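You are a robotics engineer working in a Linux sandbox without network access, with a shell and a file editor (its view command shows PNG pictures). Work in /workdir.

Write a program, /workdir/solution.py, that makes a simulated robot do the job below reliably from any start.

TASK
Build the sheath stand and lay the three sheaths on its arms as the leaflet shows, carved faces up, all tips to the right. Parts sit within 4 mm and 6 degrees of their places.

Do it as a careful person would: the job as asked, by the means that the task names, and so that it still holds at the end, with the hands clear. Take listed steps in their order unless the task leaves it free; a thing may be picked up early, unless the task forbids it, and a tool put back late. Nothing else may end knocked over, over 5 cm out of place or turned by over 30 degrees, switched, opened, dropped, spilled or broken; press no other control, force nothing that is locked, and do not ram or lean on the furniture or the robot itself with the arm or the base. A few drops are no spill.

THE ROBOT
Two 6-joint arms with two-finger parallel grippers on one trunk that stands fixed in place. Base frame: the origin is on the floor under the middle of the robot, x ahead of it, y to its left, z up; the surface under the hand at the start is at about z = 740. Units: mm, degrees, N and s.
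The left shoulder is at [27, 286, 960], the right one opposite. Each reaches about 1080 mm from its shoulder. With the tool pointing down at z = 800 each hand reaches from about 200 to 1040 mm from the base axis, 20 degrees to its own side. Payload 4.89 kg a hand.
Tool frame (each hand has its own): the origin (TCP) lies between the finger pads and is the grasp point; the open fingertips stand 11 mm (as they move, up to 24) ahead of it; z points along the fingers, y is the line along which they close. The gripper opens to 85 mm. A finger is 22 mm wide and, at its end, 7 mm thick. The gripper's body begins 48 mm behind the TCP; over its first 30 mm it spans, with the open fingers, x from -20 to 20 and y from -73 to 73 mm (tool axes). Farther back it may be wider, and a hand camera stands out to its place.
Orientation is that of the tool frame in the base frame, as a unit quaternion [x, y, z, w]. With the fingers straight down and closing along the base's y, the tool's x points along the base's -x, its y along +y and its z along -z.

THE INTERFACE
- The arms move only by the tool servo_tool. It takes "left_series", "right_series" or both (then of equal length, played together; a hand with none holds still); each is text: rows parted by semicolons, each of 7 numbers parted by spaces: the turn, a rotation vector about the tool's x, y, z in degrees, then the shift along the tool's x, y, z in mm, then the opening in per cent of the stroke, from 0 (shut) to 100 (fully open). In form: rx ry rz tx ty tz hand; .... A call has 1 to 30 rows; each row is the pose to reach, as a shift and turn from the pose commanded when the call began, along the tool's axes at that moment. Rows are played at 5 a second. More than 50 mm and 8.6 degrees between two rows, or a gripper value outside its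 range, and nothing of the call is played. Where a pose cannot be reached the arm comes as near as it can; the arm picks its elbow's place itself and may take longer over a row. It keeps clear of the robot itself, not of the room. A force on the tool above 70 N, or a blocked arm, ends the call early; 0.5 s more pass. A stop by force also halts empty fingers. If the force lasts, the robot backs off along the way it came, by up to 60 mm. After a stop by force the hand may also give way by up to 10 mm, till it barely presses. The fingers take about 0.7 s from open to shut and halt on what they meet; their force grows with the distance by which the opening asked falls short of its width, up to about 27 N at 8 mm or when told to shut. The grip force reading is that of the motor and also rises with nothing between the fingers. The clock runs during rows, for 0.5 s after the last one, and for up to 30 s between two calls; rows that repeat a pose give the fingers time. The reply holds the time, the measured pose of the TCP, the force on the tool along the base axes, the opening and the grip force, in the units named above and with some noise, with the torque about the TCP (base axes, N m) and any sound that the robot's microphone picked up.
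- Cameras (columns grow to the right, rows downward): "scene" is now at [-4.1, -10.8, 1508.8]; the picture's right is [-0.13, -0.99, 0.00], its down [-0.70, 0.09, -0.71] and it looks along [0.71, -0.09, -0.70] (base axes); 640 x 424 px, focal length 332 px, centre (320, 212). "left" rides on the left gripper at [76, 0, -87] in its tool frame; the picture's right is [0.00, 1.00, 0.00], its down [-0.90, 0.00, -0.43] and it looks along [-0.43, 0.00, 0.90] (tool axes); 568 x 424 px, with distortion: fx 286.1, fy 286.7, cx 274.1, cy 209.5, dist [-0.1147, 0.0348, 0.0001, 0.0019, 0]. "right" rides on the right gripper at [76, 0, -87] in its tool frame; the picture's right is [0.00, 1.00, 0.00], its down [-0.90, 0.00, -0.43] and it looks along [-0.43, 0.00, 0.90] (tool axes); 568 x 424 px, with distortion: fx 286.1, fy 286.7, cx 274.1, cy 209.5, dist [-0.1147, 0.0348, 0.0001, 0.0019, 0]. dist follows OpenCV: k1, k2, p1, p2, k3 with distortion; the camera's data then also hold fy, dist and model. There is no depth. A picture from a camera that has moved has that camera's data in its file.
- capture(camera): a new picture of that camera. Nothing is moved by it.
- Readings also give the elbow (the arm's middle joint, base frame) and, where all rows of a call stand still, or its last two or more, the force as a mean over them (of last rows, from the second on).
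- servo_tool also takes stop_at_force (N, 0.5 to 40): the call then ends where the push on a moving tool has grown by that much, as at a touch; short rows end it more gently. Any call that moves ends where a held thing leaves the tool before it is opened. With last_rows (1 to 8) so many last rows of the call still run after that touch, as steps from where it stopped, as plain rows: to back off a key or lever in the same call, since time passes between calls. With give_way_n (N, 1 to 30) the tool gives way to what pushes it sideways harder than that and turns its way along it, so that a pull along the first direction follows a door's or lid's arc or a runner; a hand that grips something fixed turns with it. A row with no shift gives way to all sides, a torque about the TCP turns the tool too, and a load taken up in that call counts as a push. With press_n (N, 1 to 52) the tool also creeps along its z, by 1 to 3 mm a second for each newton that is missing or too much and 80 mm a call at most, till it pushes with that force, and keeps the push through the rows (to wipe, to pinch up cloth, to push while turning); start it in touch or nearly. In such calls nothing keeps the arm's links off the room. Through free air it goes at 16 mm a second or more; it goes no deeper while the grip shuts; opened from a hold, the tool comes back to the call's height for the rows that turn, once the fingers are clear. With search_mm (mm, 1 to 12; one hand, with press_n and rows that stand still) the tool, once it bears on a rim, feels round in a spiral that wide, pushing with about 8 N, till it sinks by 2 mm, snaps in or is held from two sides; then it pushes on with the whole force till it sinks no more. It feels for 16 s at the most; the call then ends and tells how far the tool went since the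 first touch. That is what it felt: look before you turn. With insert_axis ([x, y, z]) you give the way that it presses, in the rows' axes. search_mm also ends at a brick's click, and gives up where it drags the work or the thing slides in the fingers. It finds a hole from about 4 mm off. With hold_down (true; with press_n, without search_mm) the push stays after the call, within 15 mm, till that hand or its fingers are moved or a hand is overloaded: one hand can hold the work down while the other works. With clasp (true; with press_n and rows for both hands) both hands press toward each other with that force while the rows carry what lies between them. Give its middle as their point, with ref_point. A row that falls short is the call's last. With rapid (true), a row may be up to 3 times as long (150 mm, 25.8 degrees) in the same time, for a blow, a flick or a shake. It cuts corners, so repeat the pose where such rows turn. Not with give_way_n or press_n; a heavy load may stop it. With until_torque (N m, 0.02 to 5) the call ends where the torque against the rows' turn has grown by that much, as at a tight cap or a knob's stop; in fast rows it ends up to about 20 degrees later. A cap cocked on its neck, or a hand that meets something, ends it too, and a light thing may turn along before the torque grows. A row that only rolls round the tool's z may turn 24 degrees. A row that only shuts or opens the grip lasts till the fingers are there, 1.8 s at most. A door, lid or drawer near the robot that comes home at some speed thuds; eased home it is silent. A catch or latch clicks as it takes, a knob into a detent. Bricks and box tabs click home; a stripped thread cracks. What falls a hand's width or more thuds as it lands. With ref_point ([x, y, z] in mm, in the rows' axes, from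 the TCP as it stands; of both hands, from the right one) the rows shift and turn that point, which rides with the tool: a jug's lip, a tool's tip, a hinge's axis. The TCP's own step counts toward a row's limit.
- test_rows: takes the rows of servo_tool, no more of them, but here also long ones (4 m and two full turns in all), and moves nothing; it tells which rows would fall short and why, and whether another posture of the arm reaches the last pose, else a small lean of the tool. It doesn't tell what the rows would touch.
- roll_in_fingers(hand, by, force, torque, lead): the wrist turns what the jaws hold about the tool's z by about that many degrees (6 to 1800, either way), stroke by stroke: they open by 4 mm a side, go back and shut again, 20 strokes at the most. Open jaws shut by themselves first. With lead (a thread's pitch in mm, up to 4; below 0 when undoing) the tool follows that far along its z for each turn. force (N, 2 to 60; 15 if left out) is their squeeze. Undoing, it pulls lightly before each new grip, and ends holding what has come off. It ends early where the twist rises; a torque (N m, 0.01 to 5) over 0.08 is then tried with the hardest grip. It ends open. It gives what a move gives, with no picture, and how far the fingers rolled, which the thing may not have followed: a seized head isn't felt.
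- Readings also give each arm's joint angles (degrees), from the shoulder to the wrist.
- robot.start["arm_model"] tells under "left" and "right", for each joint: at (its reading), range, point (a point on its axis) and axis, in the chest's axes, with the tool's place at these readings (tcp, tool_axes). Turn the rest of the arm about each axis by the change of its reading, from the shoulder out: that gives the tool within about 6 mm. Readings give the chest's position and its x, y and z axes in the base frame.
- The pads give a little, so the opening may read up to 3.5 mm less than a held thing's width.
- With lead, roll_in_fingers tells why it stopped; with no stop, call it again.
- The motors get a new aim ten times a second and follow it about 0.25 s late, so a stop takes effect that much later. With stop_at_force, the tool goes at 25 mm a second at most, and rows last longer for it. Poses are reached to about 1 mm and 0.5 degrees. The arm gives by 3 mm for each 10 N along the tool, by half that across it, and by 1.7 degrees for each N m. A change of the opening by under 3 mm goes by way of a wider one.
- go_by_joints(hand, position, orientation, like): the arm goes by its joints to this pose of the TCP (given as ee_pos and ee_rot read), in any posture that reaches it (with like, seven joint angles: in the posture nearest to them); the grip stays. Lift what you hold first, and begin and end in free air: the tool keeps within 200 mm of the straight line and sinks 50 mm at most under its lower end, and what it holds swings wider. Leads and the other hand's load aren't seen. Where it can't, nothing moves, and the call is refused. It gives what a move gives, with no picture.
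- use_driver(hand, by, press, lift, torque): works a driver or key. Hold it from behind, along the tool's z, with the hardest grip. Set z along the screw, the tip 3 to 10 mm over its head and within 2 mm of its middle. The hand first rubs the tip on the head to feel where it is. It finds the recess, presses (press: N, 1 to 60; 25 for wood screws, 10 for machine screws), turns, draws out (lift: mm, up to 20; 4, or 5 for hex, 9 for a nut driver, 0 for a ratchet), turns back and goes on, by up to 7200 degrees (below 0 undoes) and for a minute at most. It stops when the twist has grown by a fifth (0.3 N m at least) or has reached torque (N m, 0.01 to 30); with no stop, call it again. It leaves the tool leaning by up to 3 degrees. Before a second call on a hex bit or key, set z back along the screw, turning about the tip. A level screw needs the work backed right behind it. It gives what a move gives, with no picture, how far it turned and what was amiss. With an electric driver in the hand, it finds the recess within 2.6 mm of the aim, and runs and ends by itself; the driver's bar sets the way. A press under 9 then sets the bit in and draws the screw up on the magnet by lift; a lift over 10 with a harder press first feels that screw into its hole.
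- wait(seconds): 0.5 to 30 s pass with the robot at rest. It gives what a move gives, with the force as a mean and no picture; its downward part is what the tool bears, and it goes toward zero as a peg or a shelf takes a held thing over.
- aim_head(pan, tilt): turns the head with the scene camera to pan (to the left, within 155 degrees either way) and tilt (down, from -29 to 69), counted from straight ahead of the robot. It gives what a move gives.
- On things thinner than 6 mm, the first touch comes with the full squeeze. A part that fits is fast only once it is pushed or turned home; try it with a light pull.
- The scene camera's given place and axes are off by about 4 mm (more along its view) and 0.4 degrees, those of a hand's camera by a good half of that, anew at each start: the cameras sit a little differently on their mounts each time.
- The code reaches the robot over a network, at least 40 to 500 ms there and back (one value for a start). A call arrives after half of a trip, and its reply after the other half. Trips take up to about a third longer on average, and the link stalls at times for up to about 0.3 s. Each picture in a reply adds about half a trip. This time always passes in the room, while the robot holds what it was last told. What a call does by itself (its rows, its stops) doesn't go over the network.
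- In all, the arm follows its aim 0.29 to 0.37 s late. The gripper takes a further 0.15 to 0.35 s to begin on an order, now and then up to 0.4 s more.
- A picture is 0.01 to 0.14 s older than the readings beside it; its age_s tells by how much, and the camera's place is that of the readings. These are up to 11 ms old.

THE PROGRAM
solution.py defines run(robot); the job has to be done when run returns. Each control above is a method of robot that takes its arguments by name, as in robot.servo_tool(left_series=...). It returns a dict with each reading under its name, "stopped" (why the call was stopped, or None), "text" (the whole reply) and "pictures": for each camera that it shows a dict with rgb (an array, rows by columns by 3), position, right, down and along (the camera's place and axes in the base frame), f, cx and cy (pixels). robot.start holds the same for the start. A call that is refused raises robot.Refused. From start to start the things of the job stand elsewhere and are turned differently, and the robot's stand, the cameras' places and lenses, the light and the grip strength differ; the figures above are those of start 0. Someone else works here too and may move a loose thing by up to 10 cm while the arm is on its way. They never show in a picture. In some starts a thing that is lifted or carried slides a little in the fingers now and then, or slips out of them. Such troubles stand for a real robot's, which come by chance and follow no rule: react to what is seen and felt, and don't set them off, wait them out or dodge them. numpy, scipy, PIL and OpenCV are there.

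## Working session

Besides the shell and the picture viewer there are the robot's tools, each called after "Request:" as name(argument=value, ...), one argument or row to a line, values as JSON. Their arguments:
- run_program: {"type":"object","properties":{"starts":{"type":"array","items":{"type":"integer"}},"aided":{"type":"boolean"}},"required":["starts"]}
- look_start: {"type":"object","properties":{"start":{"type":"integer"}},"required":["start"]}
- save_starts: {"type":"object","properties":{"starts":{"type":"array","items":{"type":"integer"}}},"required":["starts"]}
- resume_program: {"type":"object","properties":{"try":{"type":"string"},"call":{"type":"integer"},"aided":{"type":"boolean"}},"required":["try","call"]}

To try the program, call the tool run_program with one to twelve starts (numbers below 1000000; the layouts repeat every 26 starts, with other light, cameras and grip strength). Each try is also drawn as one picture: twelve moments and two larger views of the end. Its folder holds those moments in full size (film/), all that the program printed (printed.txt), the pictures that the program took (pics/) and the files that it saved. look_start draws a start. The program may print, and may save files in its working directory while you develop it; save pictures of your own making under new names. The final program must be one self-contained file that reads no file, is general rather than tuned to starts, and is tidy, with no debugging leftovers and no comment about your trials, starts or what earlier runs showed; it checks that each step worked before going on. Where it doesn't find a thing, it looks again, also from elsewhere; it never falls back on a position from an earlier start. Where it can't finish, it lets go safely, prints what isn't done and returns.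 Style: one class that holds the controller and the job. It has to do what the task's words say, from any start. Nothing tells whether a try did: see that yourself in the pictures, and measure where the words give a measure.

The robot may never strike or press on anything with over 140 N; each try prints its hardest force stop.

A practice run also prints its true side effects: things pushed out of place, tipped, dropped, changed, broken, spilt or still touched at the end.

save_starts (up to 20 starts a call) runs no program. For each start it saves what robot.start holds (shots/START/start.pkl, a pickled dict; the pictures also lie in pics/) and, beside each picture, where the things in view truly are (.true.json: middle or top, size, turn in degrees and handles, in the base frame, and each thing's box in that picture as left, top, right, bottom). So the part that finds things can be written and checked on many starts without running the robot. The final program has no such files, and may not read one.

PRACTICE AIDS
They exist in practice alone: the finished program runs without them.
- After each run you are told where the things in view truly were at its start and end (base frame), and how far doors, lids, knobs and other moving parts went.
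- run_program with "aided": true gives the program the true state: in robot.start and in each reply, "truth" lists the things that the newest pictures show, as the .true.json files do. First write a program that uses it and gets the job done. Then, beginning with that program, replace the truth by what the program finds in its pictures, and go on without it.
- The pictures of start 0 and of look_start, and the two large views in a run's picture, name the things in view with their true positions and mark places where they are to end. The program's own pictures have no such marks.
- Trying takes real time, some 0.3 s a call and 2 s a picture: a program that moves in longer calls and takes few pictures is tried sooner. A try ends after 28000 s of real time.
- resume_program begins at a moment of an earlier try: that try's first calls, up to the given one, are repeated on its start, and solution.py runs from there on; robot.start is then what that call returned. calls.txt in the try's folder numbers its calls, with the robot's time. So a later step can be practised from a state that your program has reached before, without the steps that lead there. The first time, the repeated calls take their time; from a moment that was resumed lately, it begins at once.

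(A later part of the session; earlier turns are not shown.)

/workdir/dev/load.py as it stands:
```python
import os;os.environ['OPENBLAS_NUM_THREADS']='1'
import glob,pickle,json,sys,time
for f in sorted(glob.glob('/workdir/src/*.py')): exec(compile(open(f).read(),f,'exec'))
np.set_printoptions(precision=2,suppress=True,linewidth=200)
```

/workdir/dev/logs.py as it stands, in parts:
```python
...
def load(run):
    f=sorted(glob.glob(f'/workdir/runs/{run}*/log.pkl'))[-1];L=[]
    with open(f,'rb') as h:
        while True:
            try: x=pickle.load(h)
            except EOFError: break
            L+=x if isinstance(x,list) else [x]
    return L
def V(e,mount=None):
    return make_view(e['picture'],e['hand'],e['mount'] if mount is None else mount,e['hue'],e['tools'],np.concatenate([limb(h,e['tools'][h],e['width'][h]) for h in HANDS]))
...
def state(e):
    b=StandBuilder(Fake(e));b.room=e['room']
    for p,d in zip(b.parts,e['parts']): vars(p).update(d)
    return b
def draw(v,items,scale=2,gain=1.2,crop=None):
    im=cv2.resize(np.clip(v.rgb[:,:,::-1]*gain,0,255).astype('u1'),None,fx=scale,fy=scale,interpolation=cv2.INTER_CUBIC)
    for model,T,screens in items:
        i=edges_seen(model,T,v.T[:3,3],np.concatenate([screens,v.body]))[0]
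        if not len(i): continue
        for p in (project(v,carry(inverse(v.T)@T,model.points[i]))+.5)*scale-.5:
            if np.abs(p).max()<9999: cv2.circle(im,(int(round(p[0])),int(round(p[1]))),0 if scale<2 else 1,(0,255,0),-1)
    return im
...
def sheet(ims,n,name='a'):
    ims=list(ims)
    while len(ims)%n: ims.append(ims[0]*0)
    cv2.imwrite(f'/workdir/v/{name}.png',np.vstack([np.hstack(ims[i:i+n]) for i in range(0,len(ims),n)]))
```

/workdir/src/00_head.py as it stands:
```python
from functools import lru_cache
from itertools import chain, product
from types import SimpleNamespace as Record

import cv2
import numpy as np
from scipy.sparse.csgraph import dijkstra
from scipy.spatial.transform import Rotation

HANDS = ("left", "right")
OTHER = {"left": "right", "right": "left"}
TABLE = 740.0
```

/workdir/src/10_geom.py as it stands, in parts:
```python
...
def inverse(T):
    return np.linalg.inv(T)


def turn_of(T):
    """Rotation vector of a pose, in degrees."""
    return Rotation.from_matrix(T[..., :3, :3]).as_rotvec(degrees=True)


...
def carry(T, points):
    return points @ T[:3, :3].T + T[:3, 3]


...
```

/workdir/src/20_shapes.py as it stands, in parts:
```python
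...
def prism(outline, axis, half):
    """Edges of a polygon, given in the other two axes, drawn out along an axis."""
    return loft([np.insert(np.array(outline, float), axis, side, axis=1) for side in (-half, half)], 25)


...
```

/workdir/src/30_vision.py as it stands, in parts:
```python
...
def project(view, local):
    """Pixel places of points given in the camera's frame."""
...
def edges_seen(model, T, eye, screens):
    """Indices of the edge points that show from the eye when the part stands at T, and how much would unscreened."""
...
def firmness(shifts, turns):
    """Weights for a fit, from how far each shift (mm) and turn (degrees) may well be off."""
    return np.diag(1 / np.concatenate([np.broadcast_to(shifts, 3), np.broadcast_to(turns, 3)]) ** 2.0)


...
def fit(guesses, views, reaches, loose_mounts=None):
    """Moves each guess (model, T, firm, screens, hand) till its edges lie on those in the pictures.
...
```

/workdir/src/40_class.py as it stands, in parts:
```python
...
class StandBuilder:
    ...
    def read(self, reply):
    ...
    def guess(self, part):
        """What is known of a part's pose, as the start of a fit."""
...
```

View /workdir/v/a.png

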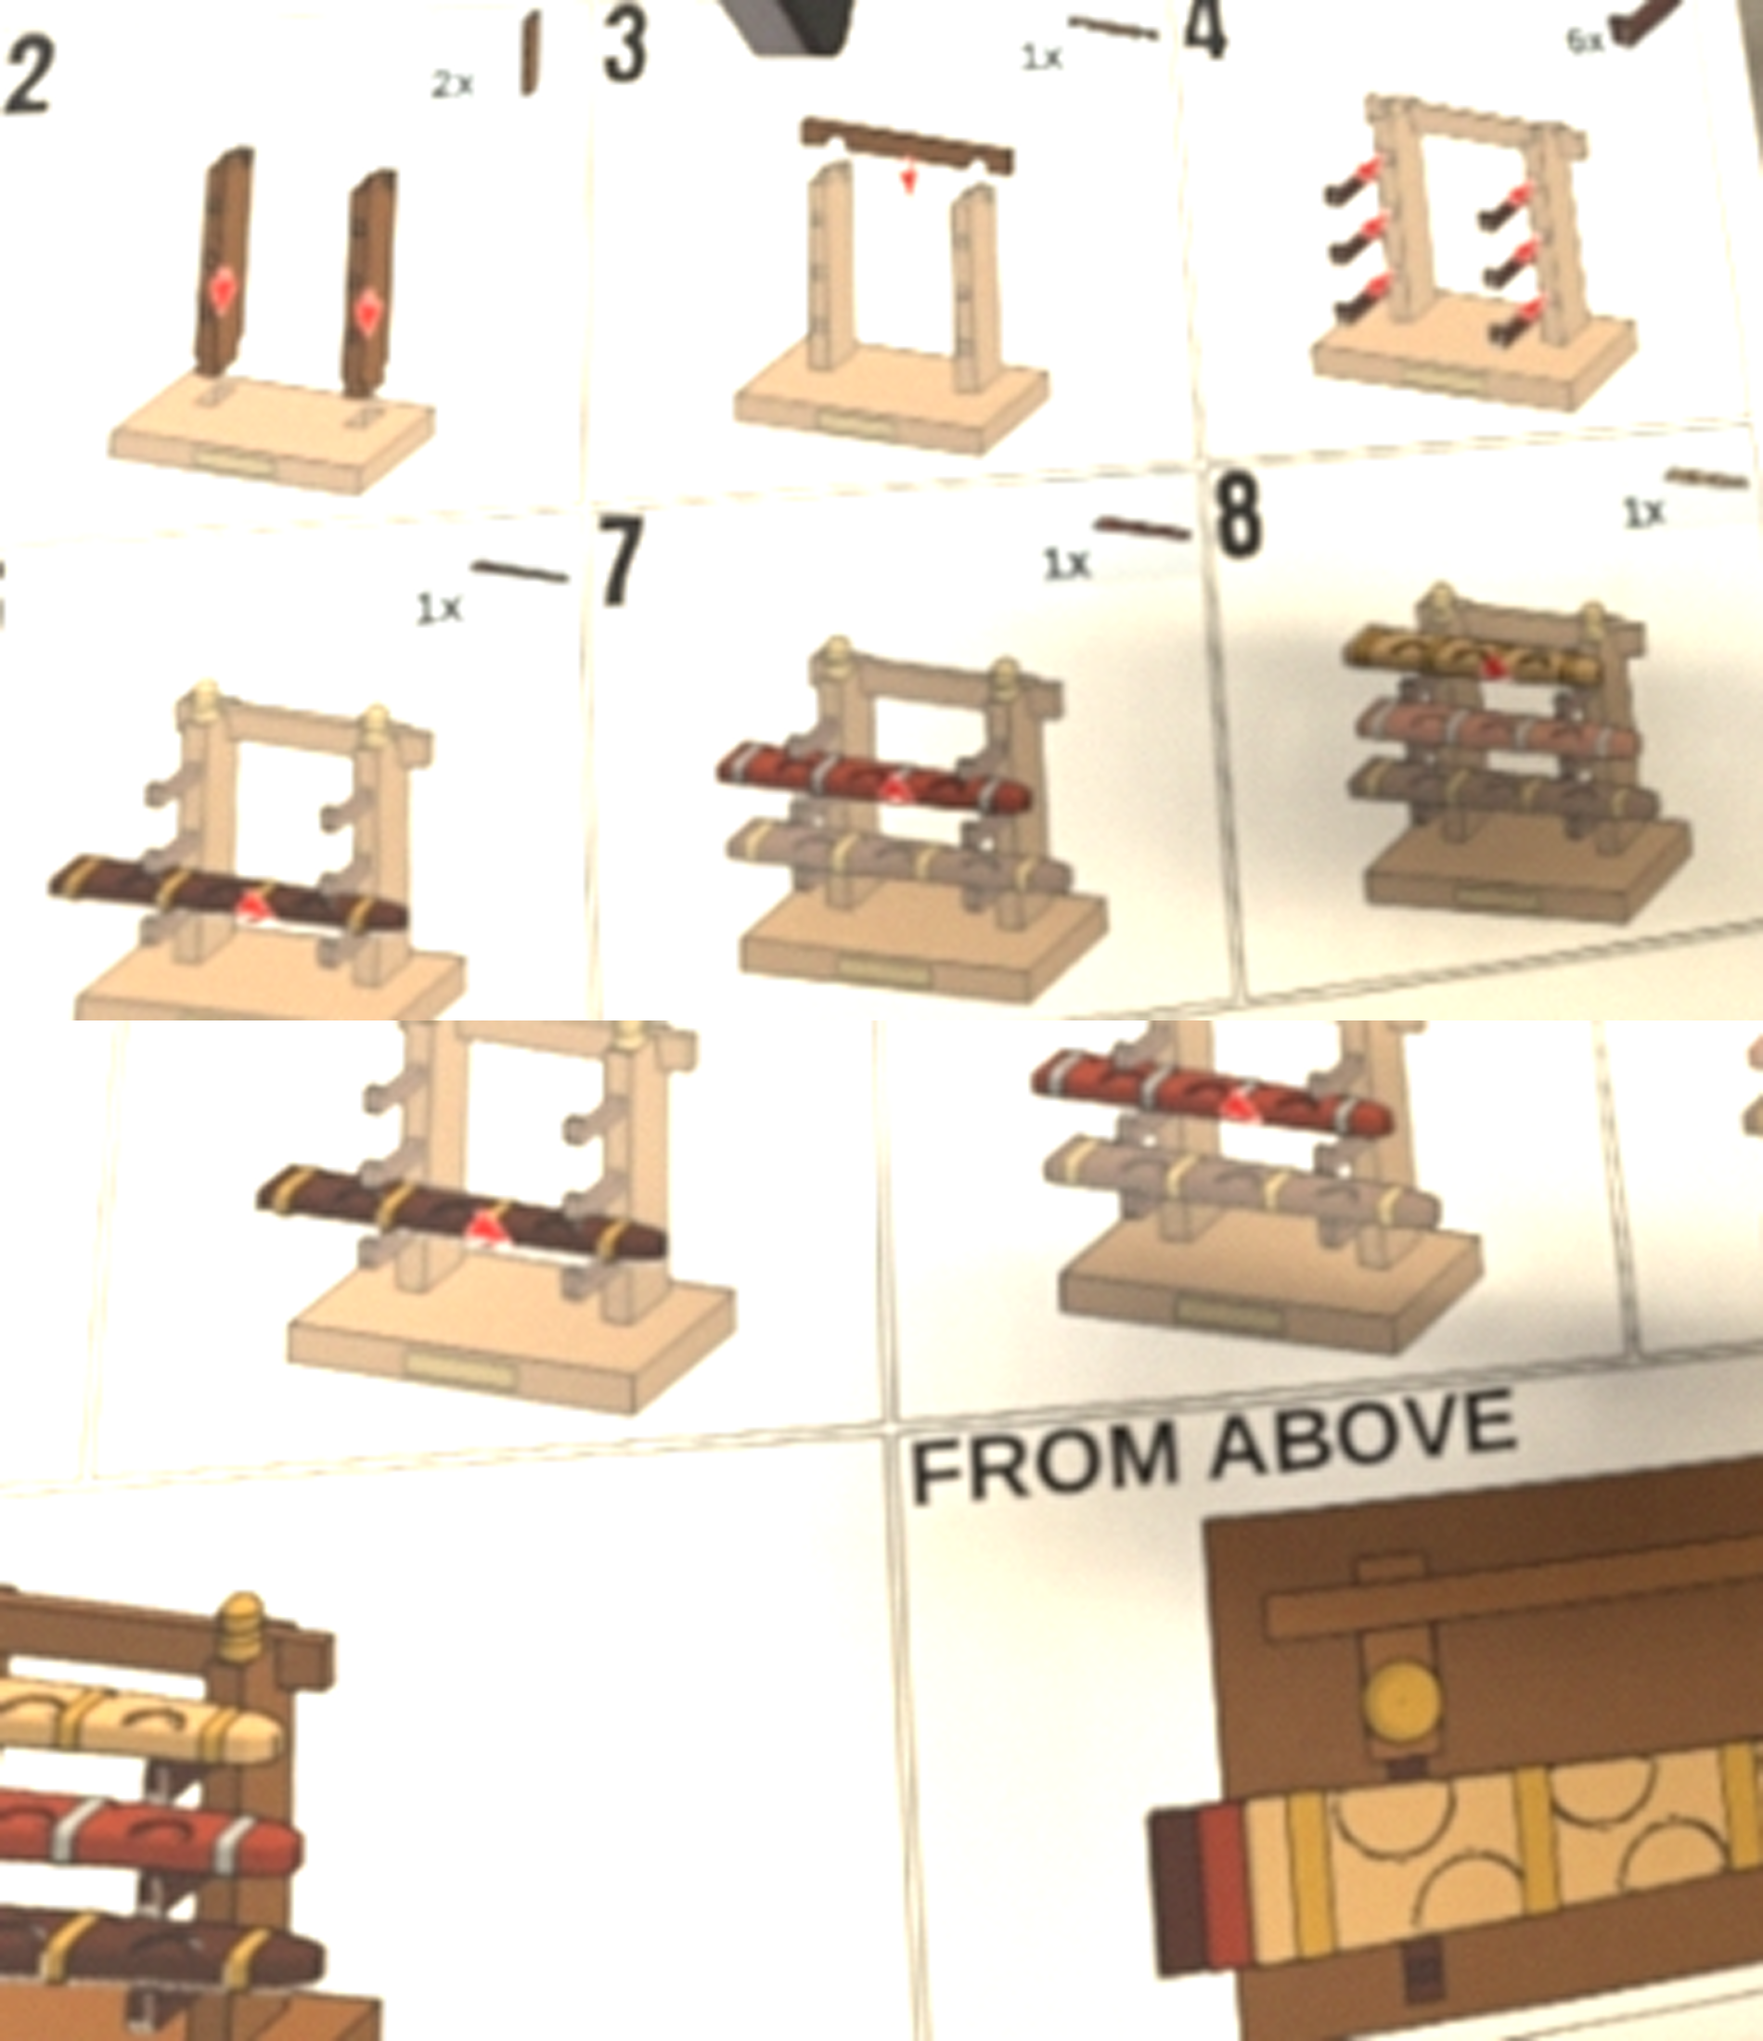

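```bash
cd /workdir && cat > dev/t.py <<'EOF'
exec(open('/workdir/dev/logs.py').read())
L=load('012')
for i in range(9,27,2):
    b=state(L[i+1]);vs=[V(e) for e in L[i:i+2]]
    rail=[p for p in b.parts if p.name=='rail'][0];ups=[p for p in b.parts if p.name=='upright']
    G=[b.guess(p) for p in (rail,*ups)]
    m=fit(G,vs,(6,5,4,3,2,2,2,2),firmness(.4,.06))
    RT=b.tool[rail.hand]@G[0].T
    out=[]
    for g,u in zip(G[1:],ups):
        D=inverse(RT)@g.T
        out+=[carry(D,np.array([0,14,101.6])),turn_of(inverse(b.base.T)@g.T)]
    print(i,*out,[round(g.score,2) for g in G],m['left'][:3,3],m['right'][:3,3])
for v in vs: v.T=v.T@m[v.hand]
items=[(rail.model,RT,G[0].screens)]+[(g.model,g.T,g.screens) for g in G[1:]]
a=draw(vs[0],items,5,1.5)[200:1400,1000:2100];c=draw(vs[1],items,5,1.5)[200:1400,1000:2100]
sheet([a,c],2)
print(rail.held,b.tool['right'])
EOF
python3 dev/t.py
```

```text
9 [ 75.27  -1.41 -18.48] [ 0.04 -0.01  0.33] [-74.91   1.68 -20.33] [-0.02  0.03 -0.29] [np.float64(0.63), np.float64(0.57), np.float64(0.58)] [ 0.31  0.02 -0.2 ] [-0.13 -0.04 -0.16]
11 [ 74.38  -0.86 -19.1 ] [ 0.03 -0.02  0.41] [-75.86  -1.22 -20.82] [-0.01  0.03 -0.3 ] [np.float64(0.6), np.float64(0.58), np.float64(0.59)] [ 0.25  0.02 -0.17] [-0.12 -0.09 -0.19]
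13 [ 74.91   0.54 -19.43] [ 0.03 -0.    0.39] [-75.23   1.01 -20.93] [-0.04  0.04 -0.37] [np.float64(0.61), np.float64(0.59), np.float64(0.59)] [ 0.27  0.02 -0.18] [-0.14 -0.11 -0.2 ]
15 [ 74.73   0.12 -19.21] [ 0.05 -0.01  0.42] [-75.32   0.81 -20.65] [-0.1   0.05 -0.36] [np.float64(0.63), np.float64(0.59), np.float64(0.58)] [ 0.26  0.08 -0.15] [-0.16 -0.05 -0.18]
17 [ 75.12  -0.47 -18.99] [0.07 0.03 0.46] [-74.82  -1.67 -19.97] [-0.08  0.05 -0.35] [np.float64(0.66), np.float64(0.56), np.float64(0.59)] [ 0.22  0.22 -0.15] [ 0.11  0.04 -0.08]
19 [ 73.86   0.35 -19.48] [0.06 0.03 0.41] [-76.16  -0.   -20.07] [-0.09  0.06 -0.35] [np.float64(0.67), np.float64(0.59), np.float64(0.58)] [ 0.25  0.18 -0.15] [ 0.18  0.01 -0.14]
21 [ 75.8    0.17 -19.21] [ 0.09 -0.    0.5 ] [-74.16  -0.13 -20.89] [-0.14  0.07 -0.35] [np.float64(0.69), np.float64(0.59), np.float64(0.58)] [ 0.27  0.21 -0.16] [ 0.03  0.02 -0.14]
23 [ 75.53   0.29 -19.59] [ 0.09 -0.    0.51] [-74.56  -1.4  -21.22] [-0.04  0.04 -0.34] [np.float64(0.65), np.float64(0.58), np.float64(0.59)] [ 0.15  0.11 -0.14] [ 0.21 -0.03 -0.07]
25 [ 75.     0.61 -19.54] [ 0.14 -0.01  0.59] [-75.08   0.45 -19.42] [-0.07  0.05 -0.35] [np.float64(0.69), np.float64(0.6), np.float64(0.59)] [ 0.24  0.17 -0.18] [ 0.2  -0.02 -0.13]
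[[  0.98   0.18   0.   -29.64]
 [  0.    -0.01  -1.     0.57]
 [ -0.18   0.98  -0.01  19.32]
 [  0.     0.     0.     1.  ]] [[  0.12  -0.01   0.99 921.2 ]
 [ -0.99  -0.01   0.12 -60.6 ]
 [  0.01  -1.    -0.01 983.7 ]
 [  0.     0.     0.     1.  ]]
```

View /workdir/v/a.png

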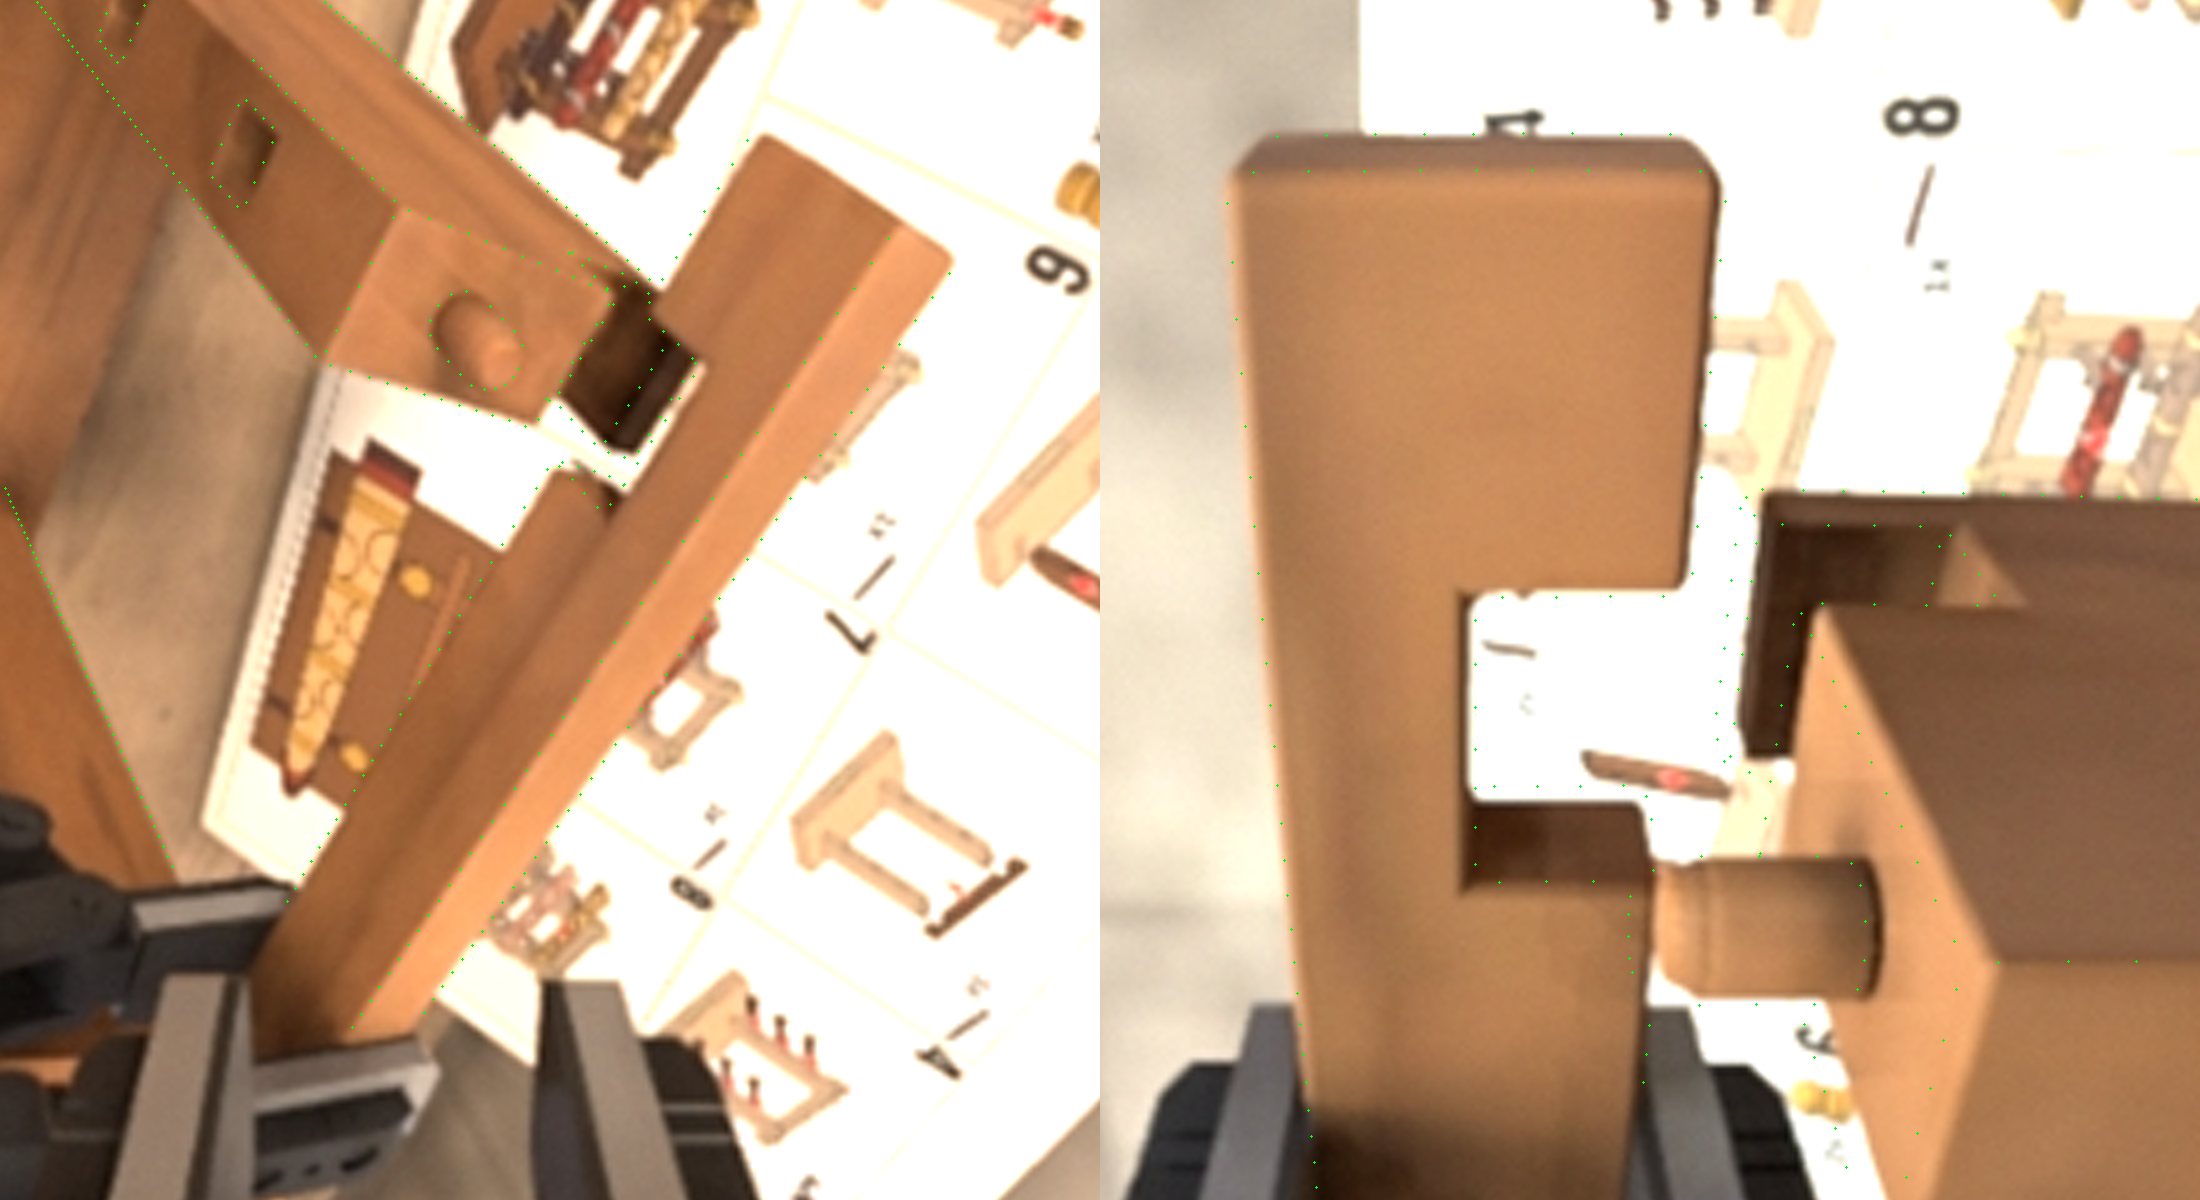

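```bash
cd /workdir && cat dev/fitdims.py | head -70; cat > dev/t.py <<'EOF'
exec(open('/workdir/dev/logs.py').read())
L=load('012')
def lines(v,segs,scale,gain,crop):
    im=cv2.resize(np.clip((v.rgb[:,:,::-1]/255.)**.6*255*gain,0,255).astype('u1'),None,fx=scale,fy=scale,interpolation=cv2.INTER_CUBIC)
    for T,a,b in segs:
        P=(project(v,carry(inverse(v.T)@T,np.linspace(a,b,8)))+.5)*scale-.5
        cv2.polylines(im,[np.round(P*8).astype(np.int32)],False,(0,255,0),1,cv2.LINE_AA,3)
    x0,y0,x1,y1=np.array(crop)*scale
    return im[y0:y1,x0:x1]
i=25
b=state(L[i+1]);vs=[V(e) for e in L[i:i+2]]
rail=[p for p in b.parts if p.name=='rail'][0];ups=[p for p in b.parts if p.name=='upright']
G=[b.guess(p) for p in (rail,*ups)]
m=fit(G,vs,(6,5,4,3,2,2,2,2),firmness(.4,.06))
for v in vs: v.T=v.T@m[v.hand]
U=prism([(-20, -113), (20, -113), (20, -93), (27, -93), (27, 101.6), (20.4, 101.6), (20.4, 88.6),(7.6, 88.6), (7.6, 101.6), (-27, 101.6), (-27, -93), (-20, -93)], 0, 10)
segs=[(g.T,e[0],e[1]) for g in G[1:] for e in U]
sheet([lines(vs[0],segs,9,1.1,(250,60,360,170)),lines(vs[1],segs,9,1.1,(310,125,420,235))],2)
EOF
python3 dev/t.py
```

```text
import pickle,sys
for f in('src/00_head.py','src/10_geom.py','src/20_shapes.py','src/30_vision.py','dev/kit0.py'): exec(open(f).read())
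np.set_printoptions(precision=2,suppress=True,linewidth=200)
def mkview(c,hand):
    R=np.column_stack([c['right'],c['down'],c['along']]);u,_,v=np.linalg.svd(R)
    return Record(rgb=c['rgb'],soft=cv2.GaussianBlur(c['rgb'].astype('f4'),(0,0),.6),T=pose(c['position'],u@v),fx=c['f'],fy=c['fy'],cx=c['cx'],cy=c['cy'],dist=c['dist'],hand=hand)
MOUNT=pose([76,0,-87],np.column_stack([[0,1,0],[-.9024,0,-.431],[-.431,0,.9024]]))
G=np.array([box((-13,13),(s*41,s*54),(-30,13)) for s in(1,-1)]+[box((-22,22),(s*25,s*75),(-80,-24)) for s in(1,-1)]+[box((-34,34),(-45,45),(-140,-46))])
views=[]
for i,l in enumerate(pickle.load(open('runs/005_start2/log.pkl','rb'))): 
    views.append(mkview(l[1],'right' if i<13 else 'left')); views[-1].i=i
for i,l in enumerate(pickle.load(open('runs/004_start2/log.pkl','rb'))):
    if i>=7: views.append(mkview(l[1],'right' if i<11 else 'left')); views[-1].i=100+i
def up(c,yaw,flip): return facing(heading(yaw),heading(yaw+90)*flip,c)
parts=[('base',pose([896,-27,754],EZ*-93)),('upright',up([739,219,750],0.3,1)),('upright',up([755,344,750],17,-1)),('rail',pose([720,494,753],EZ*-37)),
 ('finial',pose([1004,246,754.5])),('finial',pose([940,220,754.5])),('finial',pose([891,168,754.5])),('dark',pose([951,-389,750],EZ*-3)),('red',pose([761,-226,750],EZ*-176)),('pale',pose([855,-316,750],EZ*180))]
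for x,y,a in((646,144,-73),(760,131,-100),(759,74,-105),(712,9,-69),(745,-85,-79),(720,-156,63)): parts.append(('arm',pose([x,y,751.5],EZ*a)))
P=[Record(kind=k,T=T) for k,T in parts]
C={'left':np.eye(4),'right':np.eye(4)}
K=kit(D)
free=[k for k in D if k not in('pline','bl','bw','bh','pb')]
def present(j,v): return not((j==5 and v.i<100 and v.i>10) or (j==6 and (v.i>=100 or v.i<17)))
D0=dict(D)
for it,reach in enumerate((8,8,6,5,4,3,2.5,2,2,2,2,2,2,2)):
    dims=it>=4
    K=kit(D); KD=KD if it>4 and it!=9 else []
    if dims and not KD:
        for k in free:
            K2=kit(dict(D,**{k:D[k]+1e-3})); KD.append({n:((K2[n].points-K[n].points)/1e-3 if K2[n].points.shape==K[n].points.shape else 0*K[n].points) for n in K})
    n=12+6*len(P)+len(free);H=np.zeros((n,n));g=np.zeros(n);tot=[]
    for v in views:
        cam=v.T@C[v.hand]; v.dbg=[]
        for j,p in enumerate(P):
            if not present(j,v): continue
            scr=np.concatenate([placed(q.T,K[q.kind].boxes) for jj,q in enumerate(P) if q is not p and present(jj,v)]+[placed(v.T@inverse(MOUNT),G)])
            idx=edges_seen(K[p.kind],p.T,cam[:3,3],scr)
            if len(idx)<5: continue
            r=edge_rows(v,K[p.kind],inverse(cam)@p.T,idx,reach)
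            w=r.clear*r.share/(1+(r.offset/(reach/4))**2)**2
            J=np.zeros((len(idx),n));o=0 if v.hand=='left' else 6
            J[:,o:o+6]=r.by_camera;J[:,12+6*j:18+6*j]=r.by_part
            for k,kd in enumerate(KD): J[:,12+6*len(P)+k]=(r.by_part[:,:3]*kd[p.kind][idx]).sum(1) if len(kd[p.kind])==len(K[p.kind].points) else 0
            H+=J.T@(J*w[:,None]);g+=J.T@(w*r.offset);tot.append(r.offset[(r.share>0)&(r.clear>.5)]);v.dbg.append(r)
    pr=np.r_[[.1]*3,[10]*3,[.1]*3,[10]*3,np.zeros(6*len(P))+.01,np.ones(len(free))*(.3 if dims else 1e6)]
    H+=np.diag(pr)
    for j,p in enumerate(P):
        u=p.T[2,:3];s=12+6*j
        H[s+3:s+6,s+3:s+6]+=(np.eye(3)-np.outer(u,u))*1e6+np.outer(u,u)*(1e6 if p.kind=='finial' else 0)
        H[s:s+3,s:s+3]+=np.outer(u,u)*(1e6 if p.kind in('base','arm','finial') else .1)
    x=np.linalg.solve(H,g)
    for o,h in((0,'left'),(6,'right')): C[h]=C[h]@pose(x[o:o+3],x[o+3:o+6])
    for j,p in enumerate(P): p.T=p.T@pose(x[12+6*j:15+6*j],x[15+6*j:18+6*j])
    for k,name in enumerate(free): D[name]+=x[12+6*len(P)+k]
    print(it,np.median(np.abs(np.concatenate(tot))))
for h in C: print(h,C[h][:3,3],turn_of(C[h]))
for p,(k,T) in zip(P,parts): print(k,p.T[:3,3],p.T[:3,3]-T[:3,3],turn_of(p.T@inverse(T))[2].round(2))
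print({k:round(float(v),2) for k,v in D.items()})
def draw(v,s=3):
    im=cv2.resize(v.rgb[:,:,::-1],None,fx=s,fy=s,interpolation=cv2.INTER_CUBIC)
    for r in v.dbg:
        for q,o,c in zip(r.pixels,r.offset,r.clear):
            cv2.circle(im,tuple(int(a) for a in np.clip((q+.5)*s-.5,-99,9999).round()),1,(0,255,0) if abs(o)<.5 and c>.3 else (255,0,0) if c<=.3 else (0,0,255),-1)
    return im
V={v.i:v for v in views}
cv2.imwrite('v/a.png',np.vstack([np.hstack([draw(V[a])[s:s+480,t:t+850] for a,s,t in row]) for row in(((17,250,280),(19,400,350)),((6,350,400),(9,400,600)),((13,400,300),(113,300,300)))]))
```

View /workdir/v/a.png

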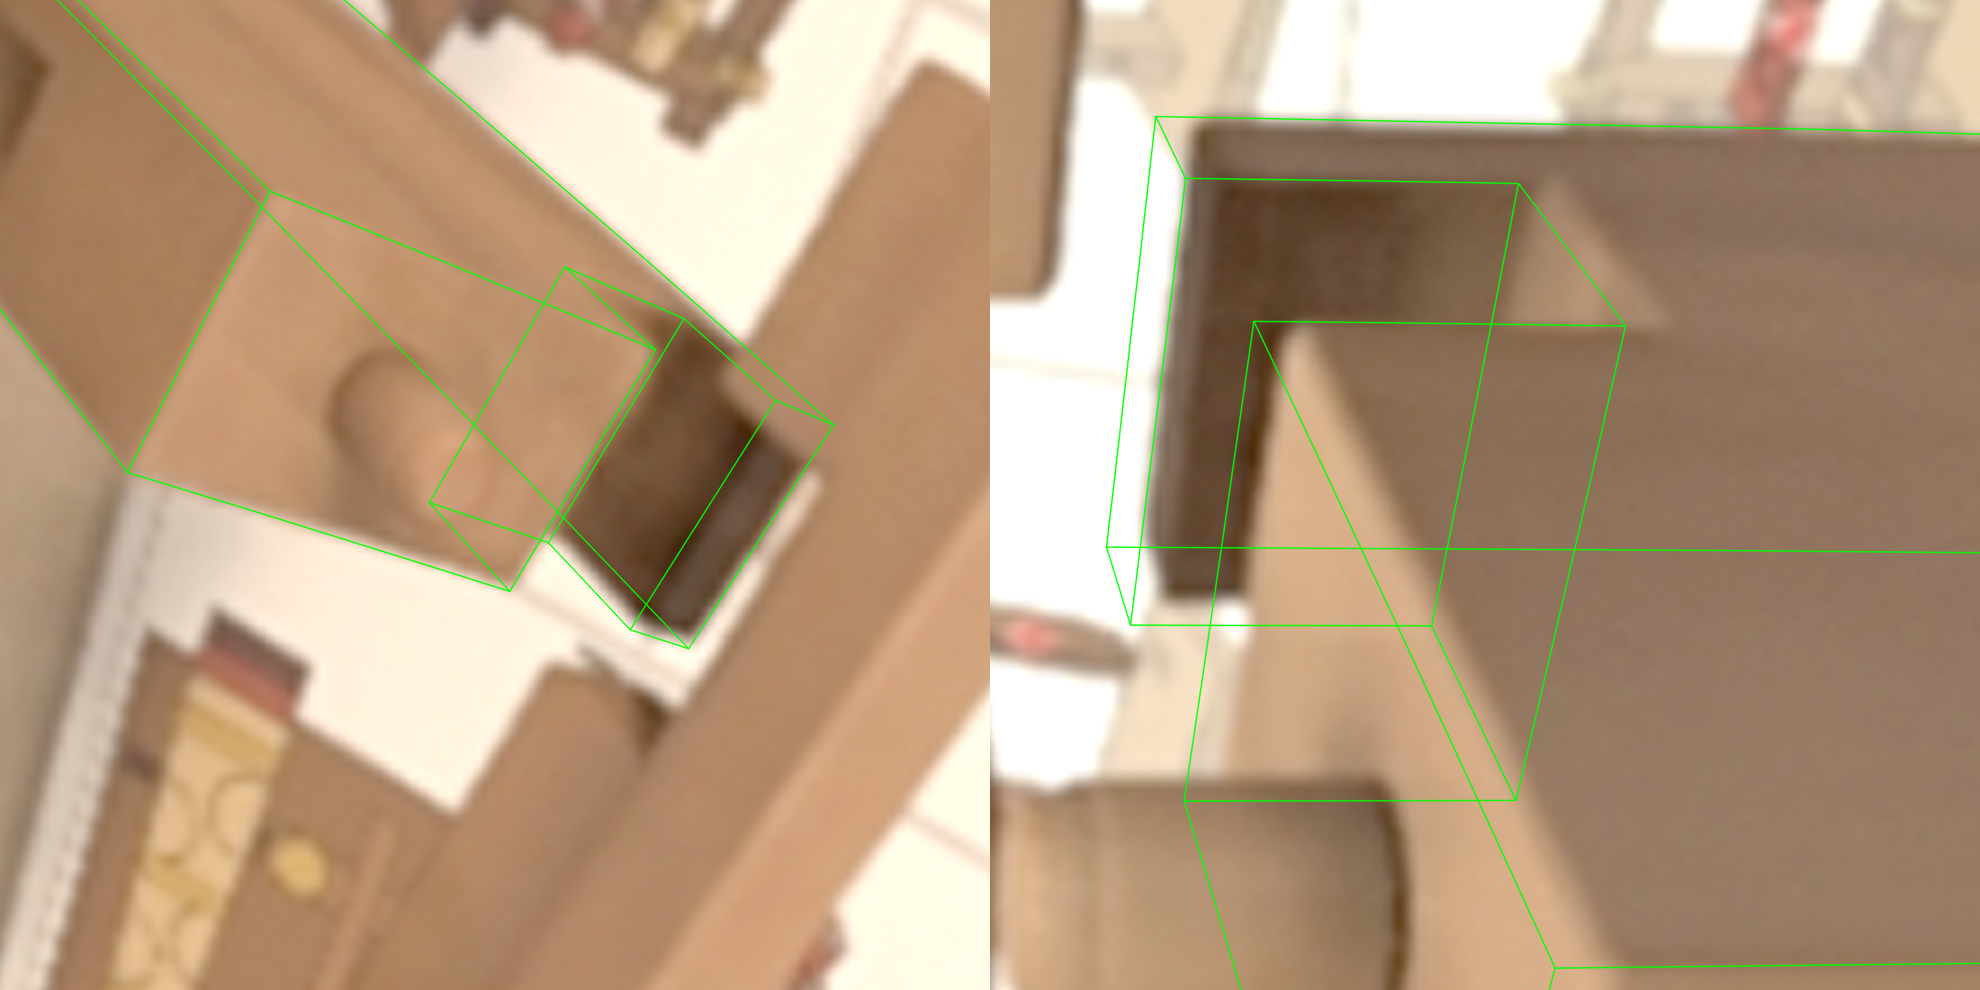

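```bash
cd /workdir && cat >> dev/logs.py <<'EOF'
def lines(v,segs,at,half=55,scale=9,gain=1.1):
    im=cv2.resize(np.clip((v.rgb[:,:,::-1]/255.)**.6*255*gain,0,255).astype('u1'),None,fx=scale,fy=scale,interpolation=cv2.INTER_CUBIC)
    for T,a,b in segs:
        Q=carry(inverse(v.T)@T,np.linspace(a,b,8))
        if Q[:,2].min()<10: continue
        P=(project(v,Q)+.5)*scale-.5
        cv2.polylines(im,[np.round(P*8).astype(np.int32)],False,(0,255,0),1,cv2.LINE_AA,3)
    c=np.clip(project(v,carry(inverse(v.T),at)),half,np.array([568,424])-half).astype(int)
    return im[(c[1]-half)*scale:(c[1]+half)*scale,(c[0]-half)*scale:(c[0]+half)*scale]
def segs_of(v,model,T,screens):
    i=edges_seen(model,T,v.T[:3,3],np.concatenate([screens,v.body]))[0]
    return [(T,model.points[k]-model.along[k]*.6,model.points[k]+model.along[k]*.6) for k in i]
EOF
cat > dev/t.py <<'EOF'
exec(open('/workdir/dev/logs.py').read())
L=load('012');L1=load('011')
ims=[]
for E in (L[3:5],L1[25:27]):
    b=state(E[1]);vs=[V(e) for e in E]
    part=[p for p in b.parts if p.hand][0]
    G=[b.guess(p) for p in (part,b.base)]
    m=fit(G,vs,(6,5,4,3,2,2,2,2),firmness(.4,.06))
    T=b.tool[part.hand]@G[0].T
    print(part.hand,m['left'][:3,3],m['right'][:3,3],G[0].T[:3,3],T[:3,3],G[1].T[:3,3])
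    for v in vs:
        v.T=v.T@m[v.hand]
        ims.append(lines(v,segs_of(v,part.model,T,G[0].screens)+segs_of(v,b.base.model,G[1].T,G[1].screens),carry(T,np.array([0,0,-105])),60,8))
sheet(ims,2)
EOF
python3 dev/t.py
```

```text
right [ 0.18  0.12 -0.02] [ 0.21  0.08 -0.08] [40.75 -0.05 27.5 ] [ 919.21 -103.02  888.96] [895.94 -25.54 753.96]
left [0.32 0.22 0.13] [ 0.26 -0.16 -0.41] [-0.74 -0.37 16.39] [927.17  46.87 887.57] [895.69 -26.92 753.96]
```

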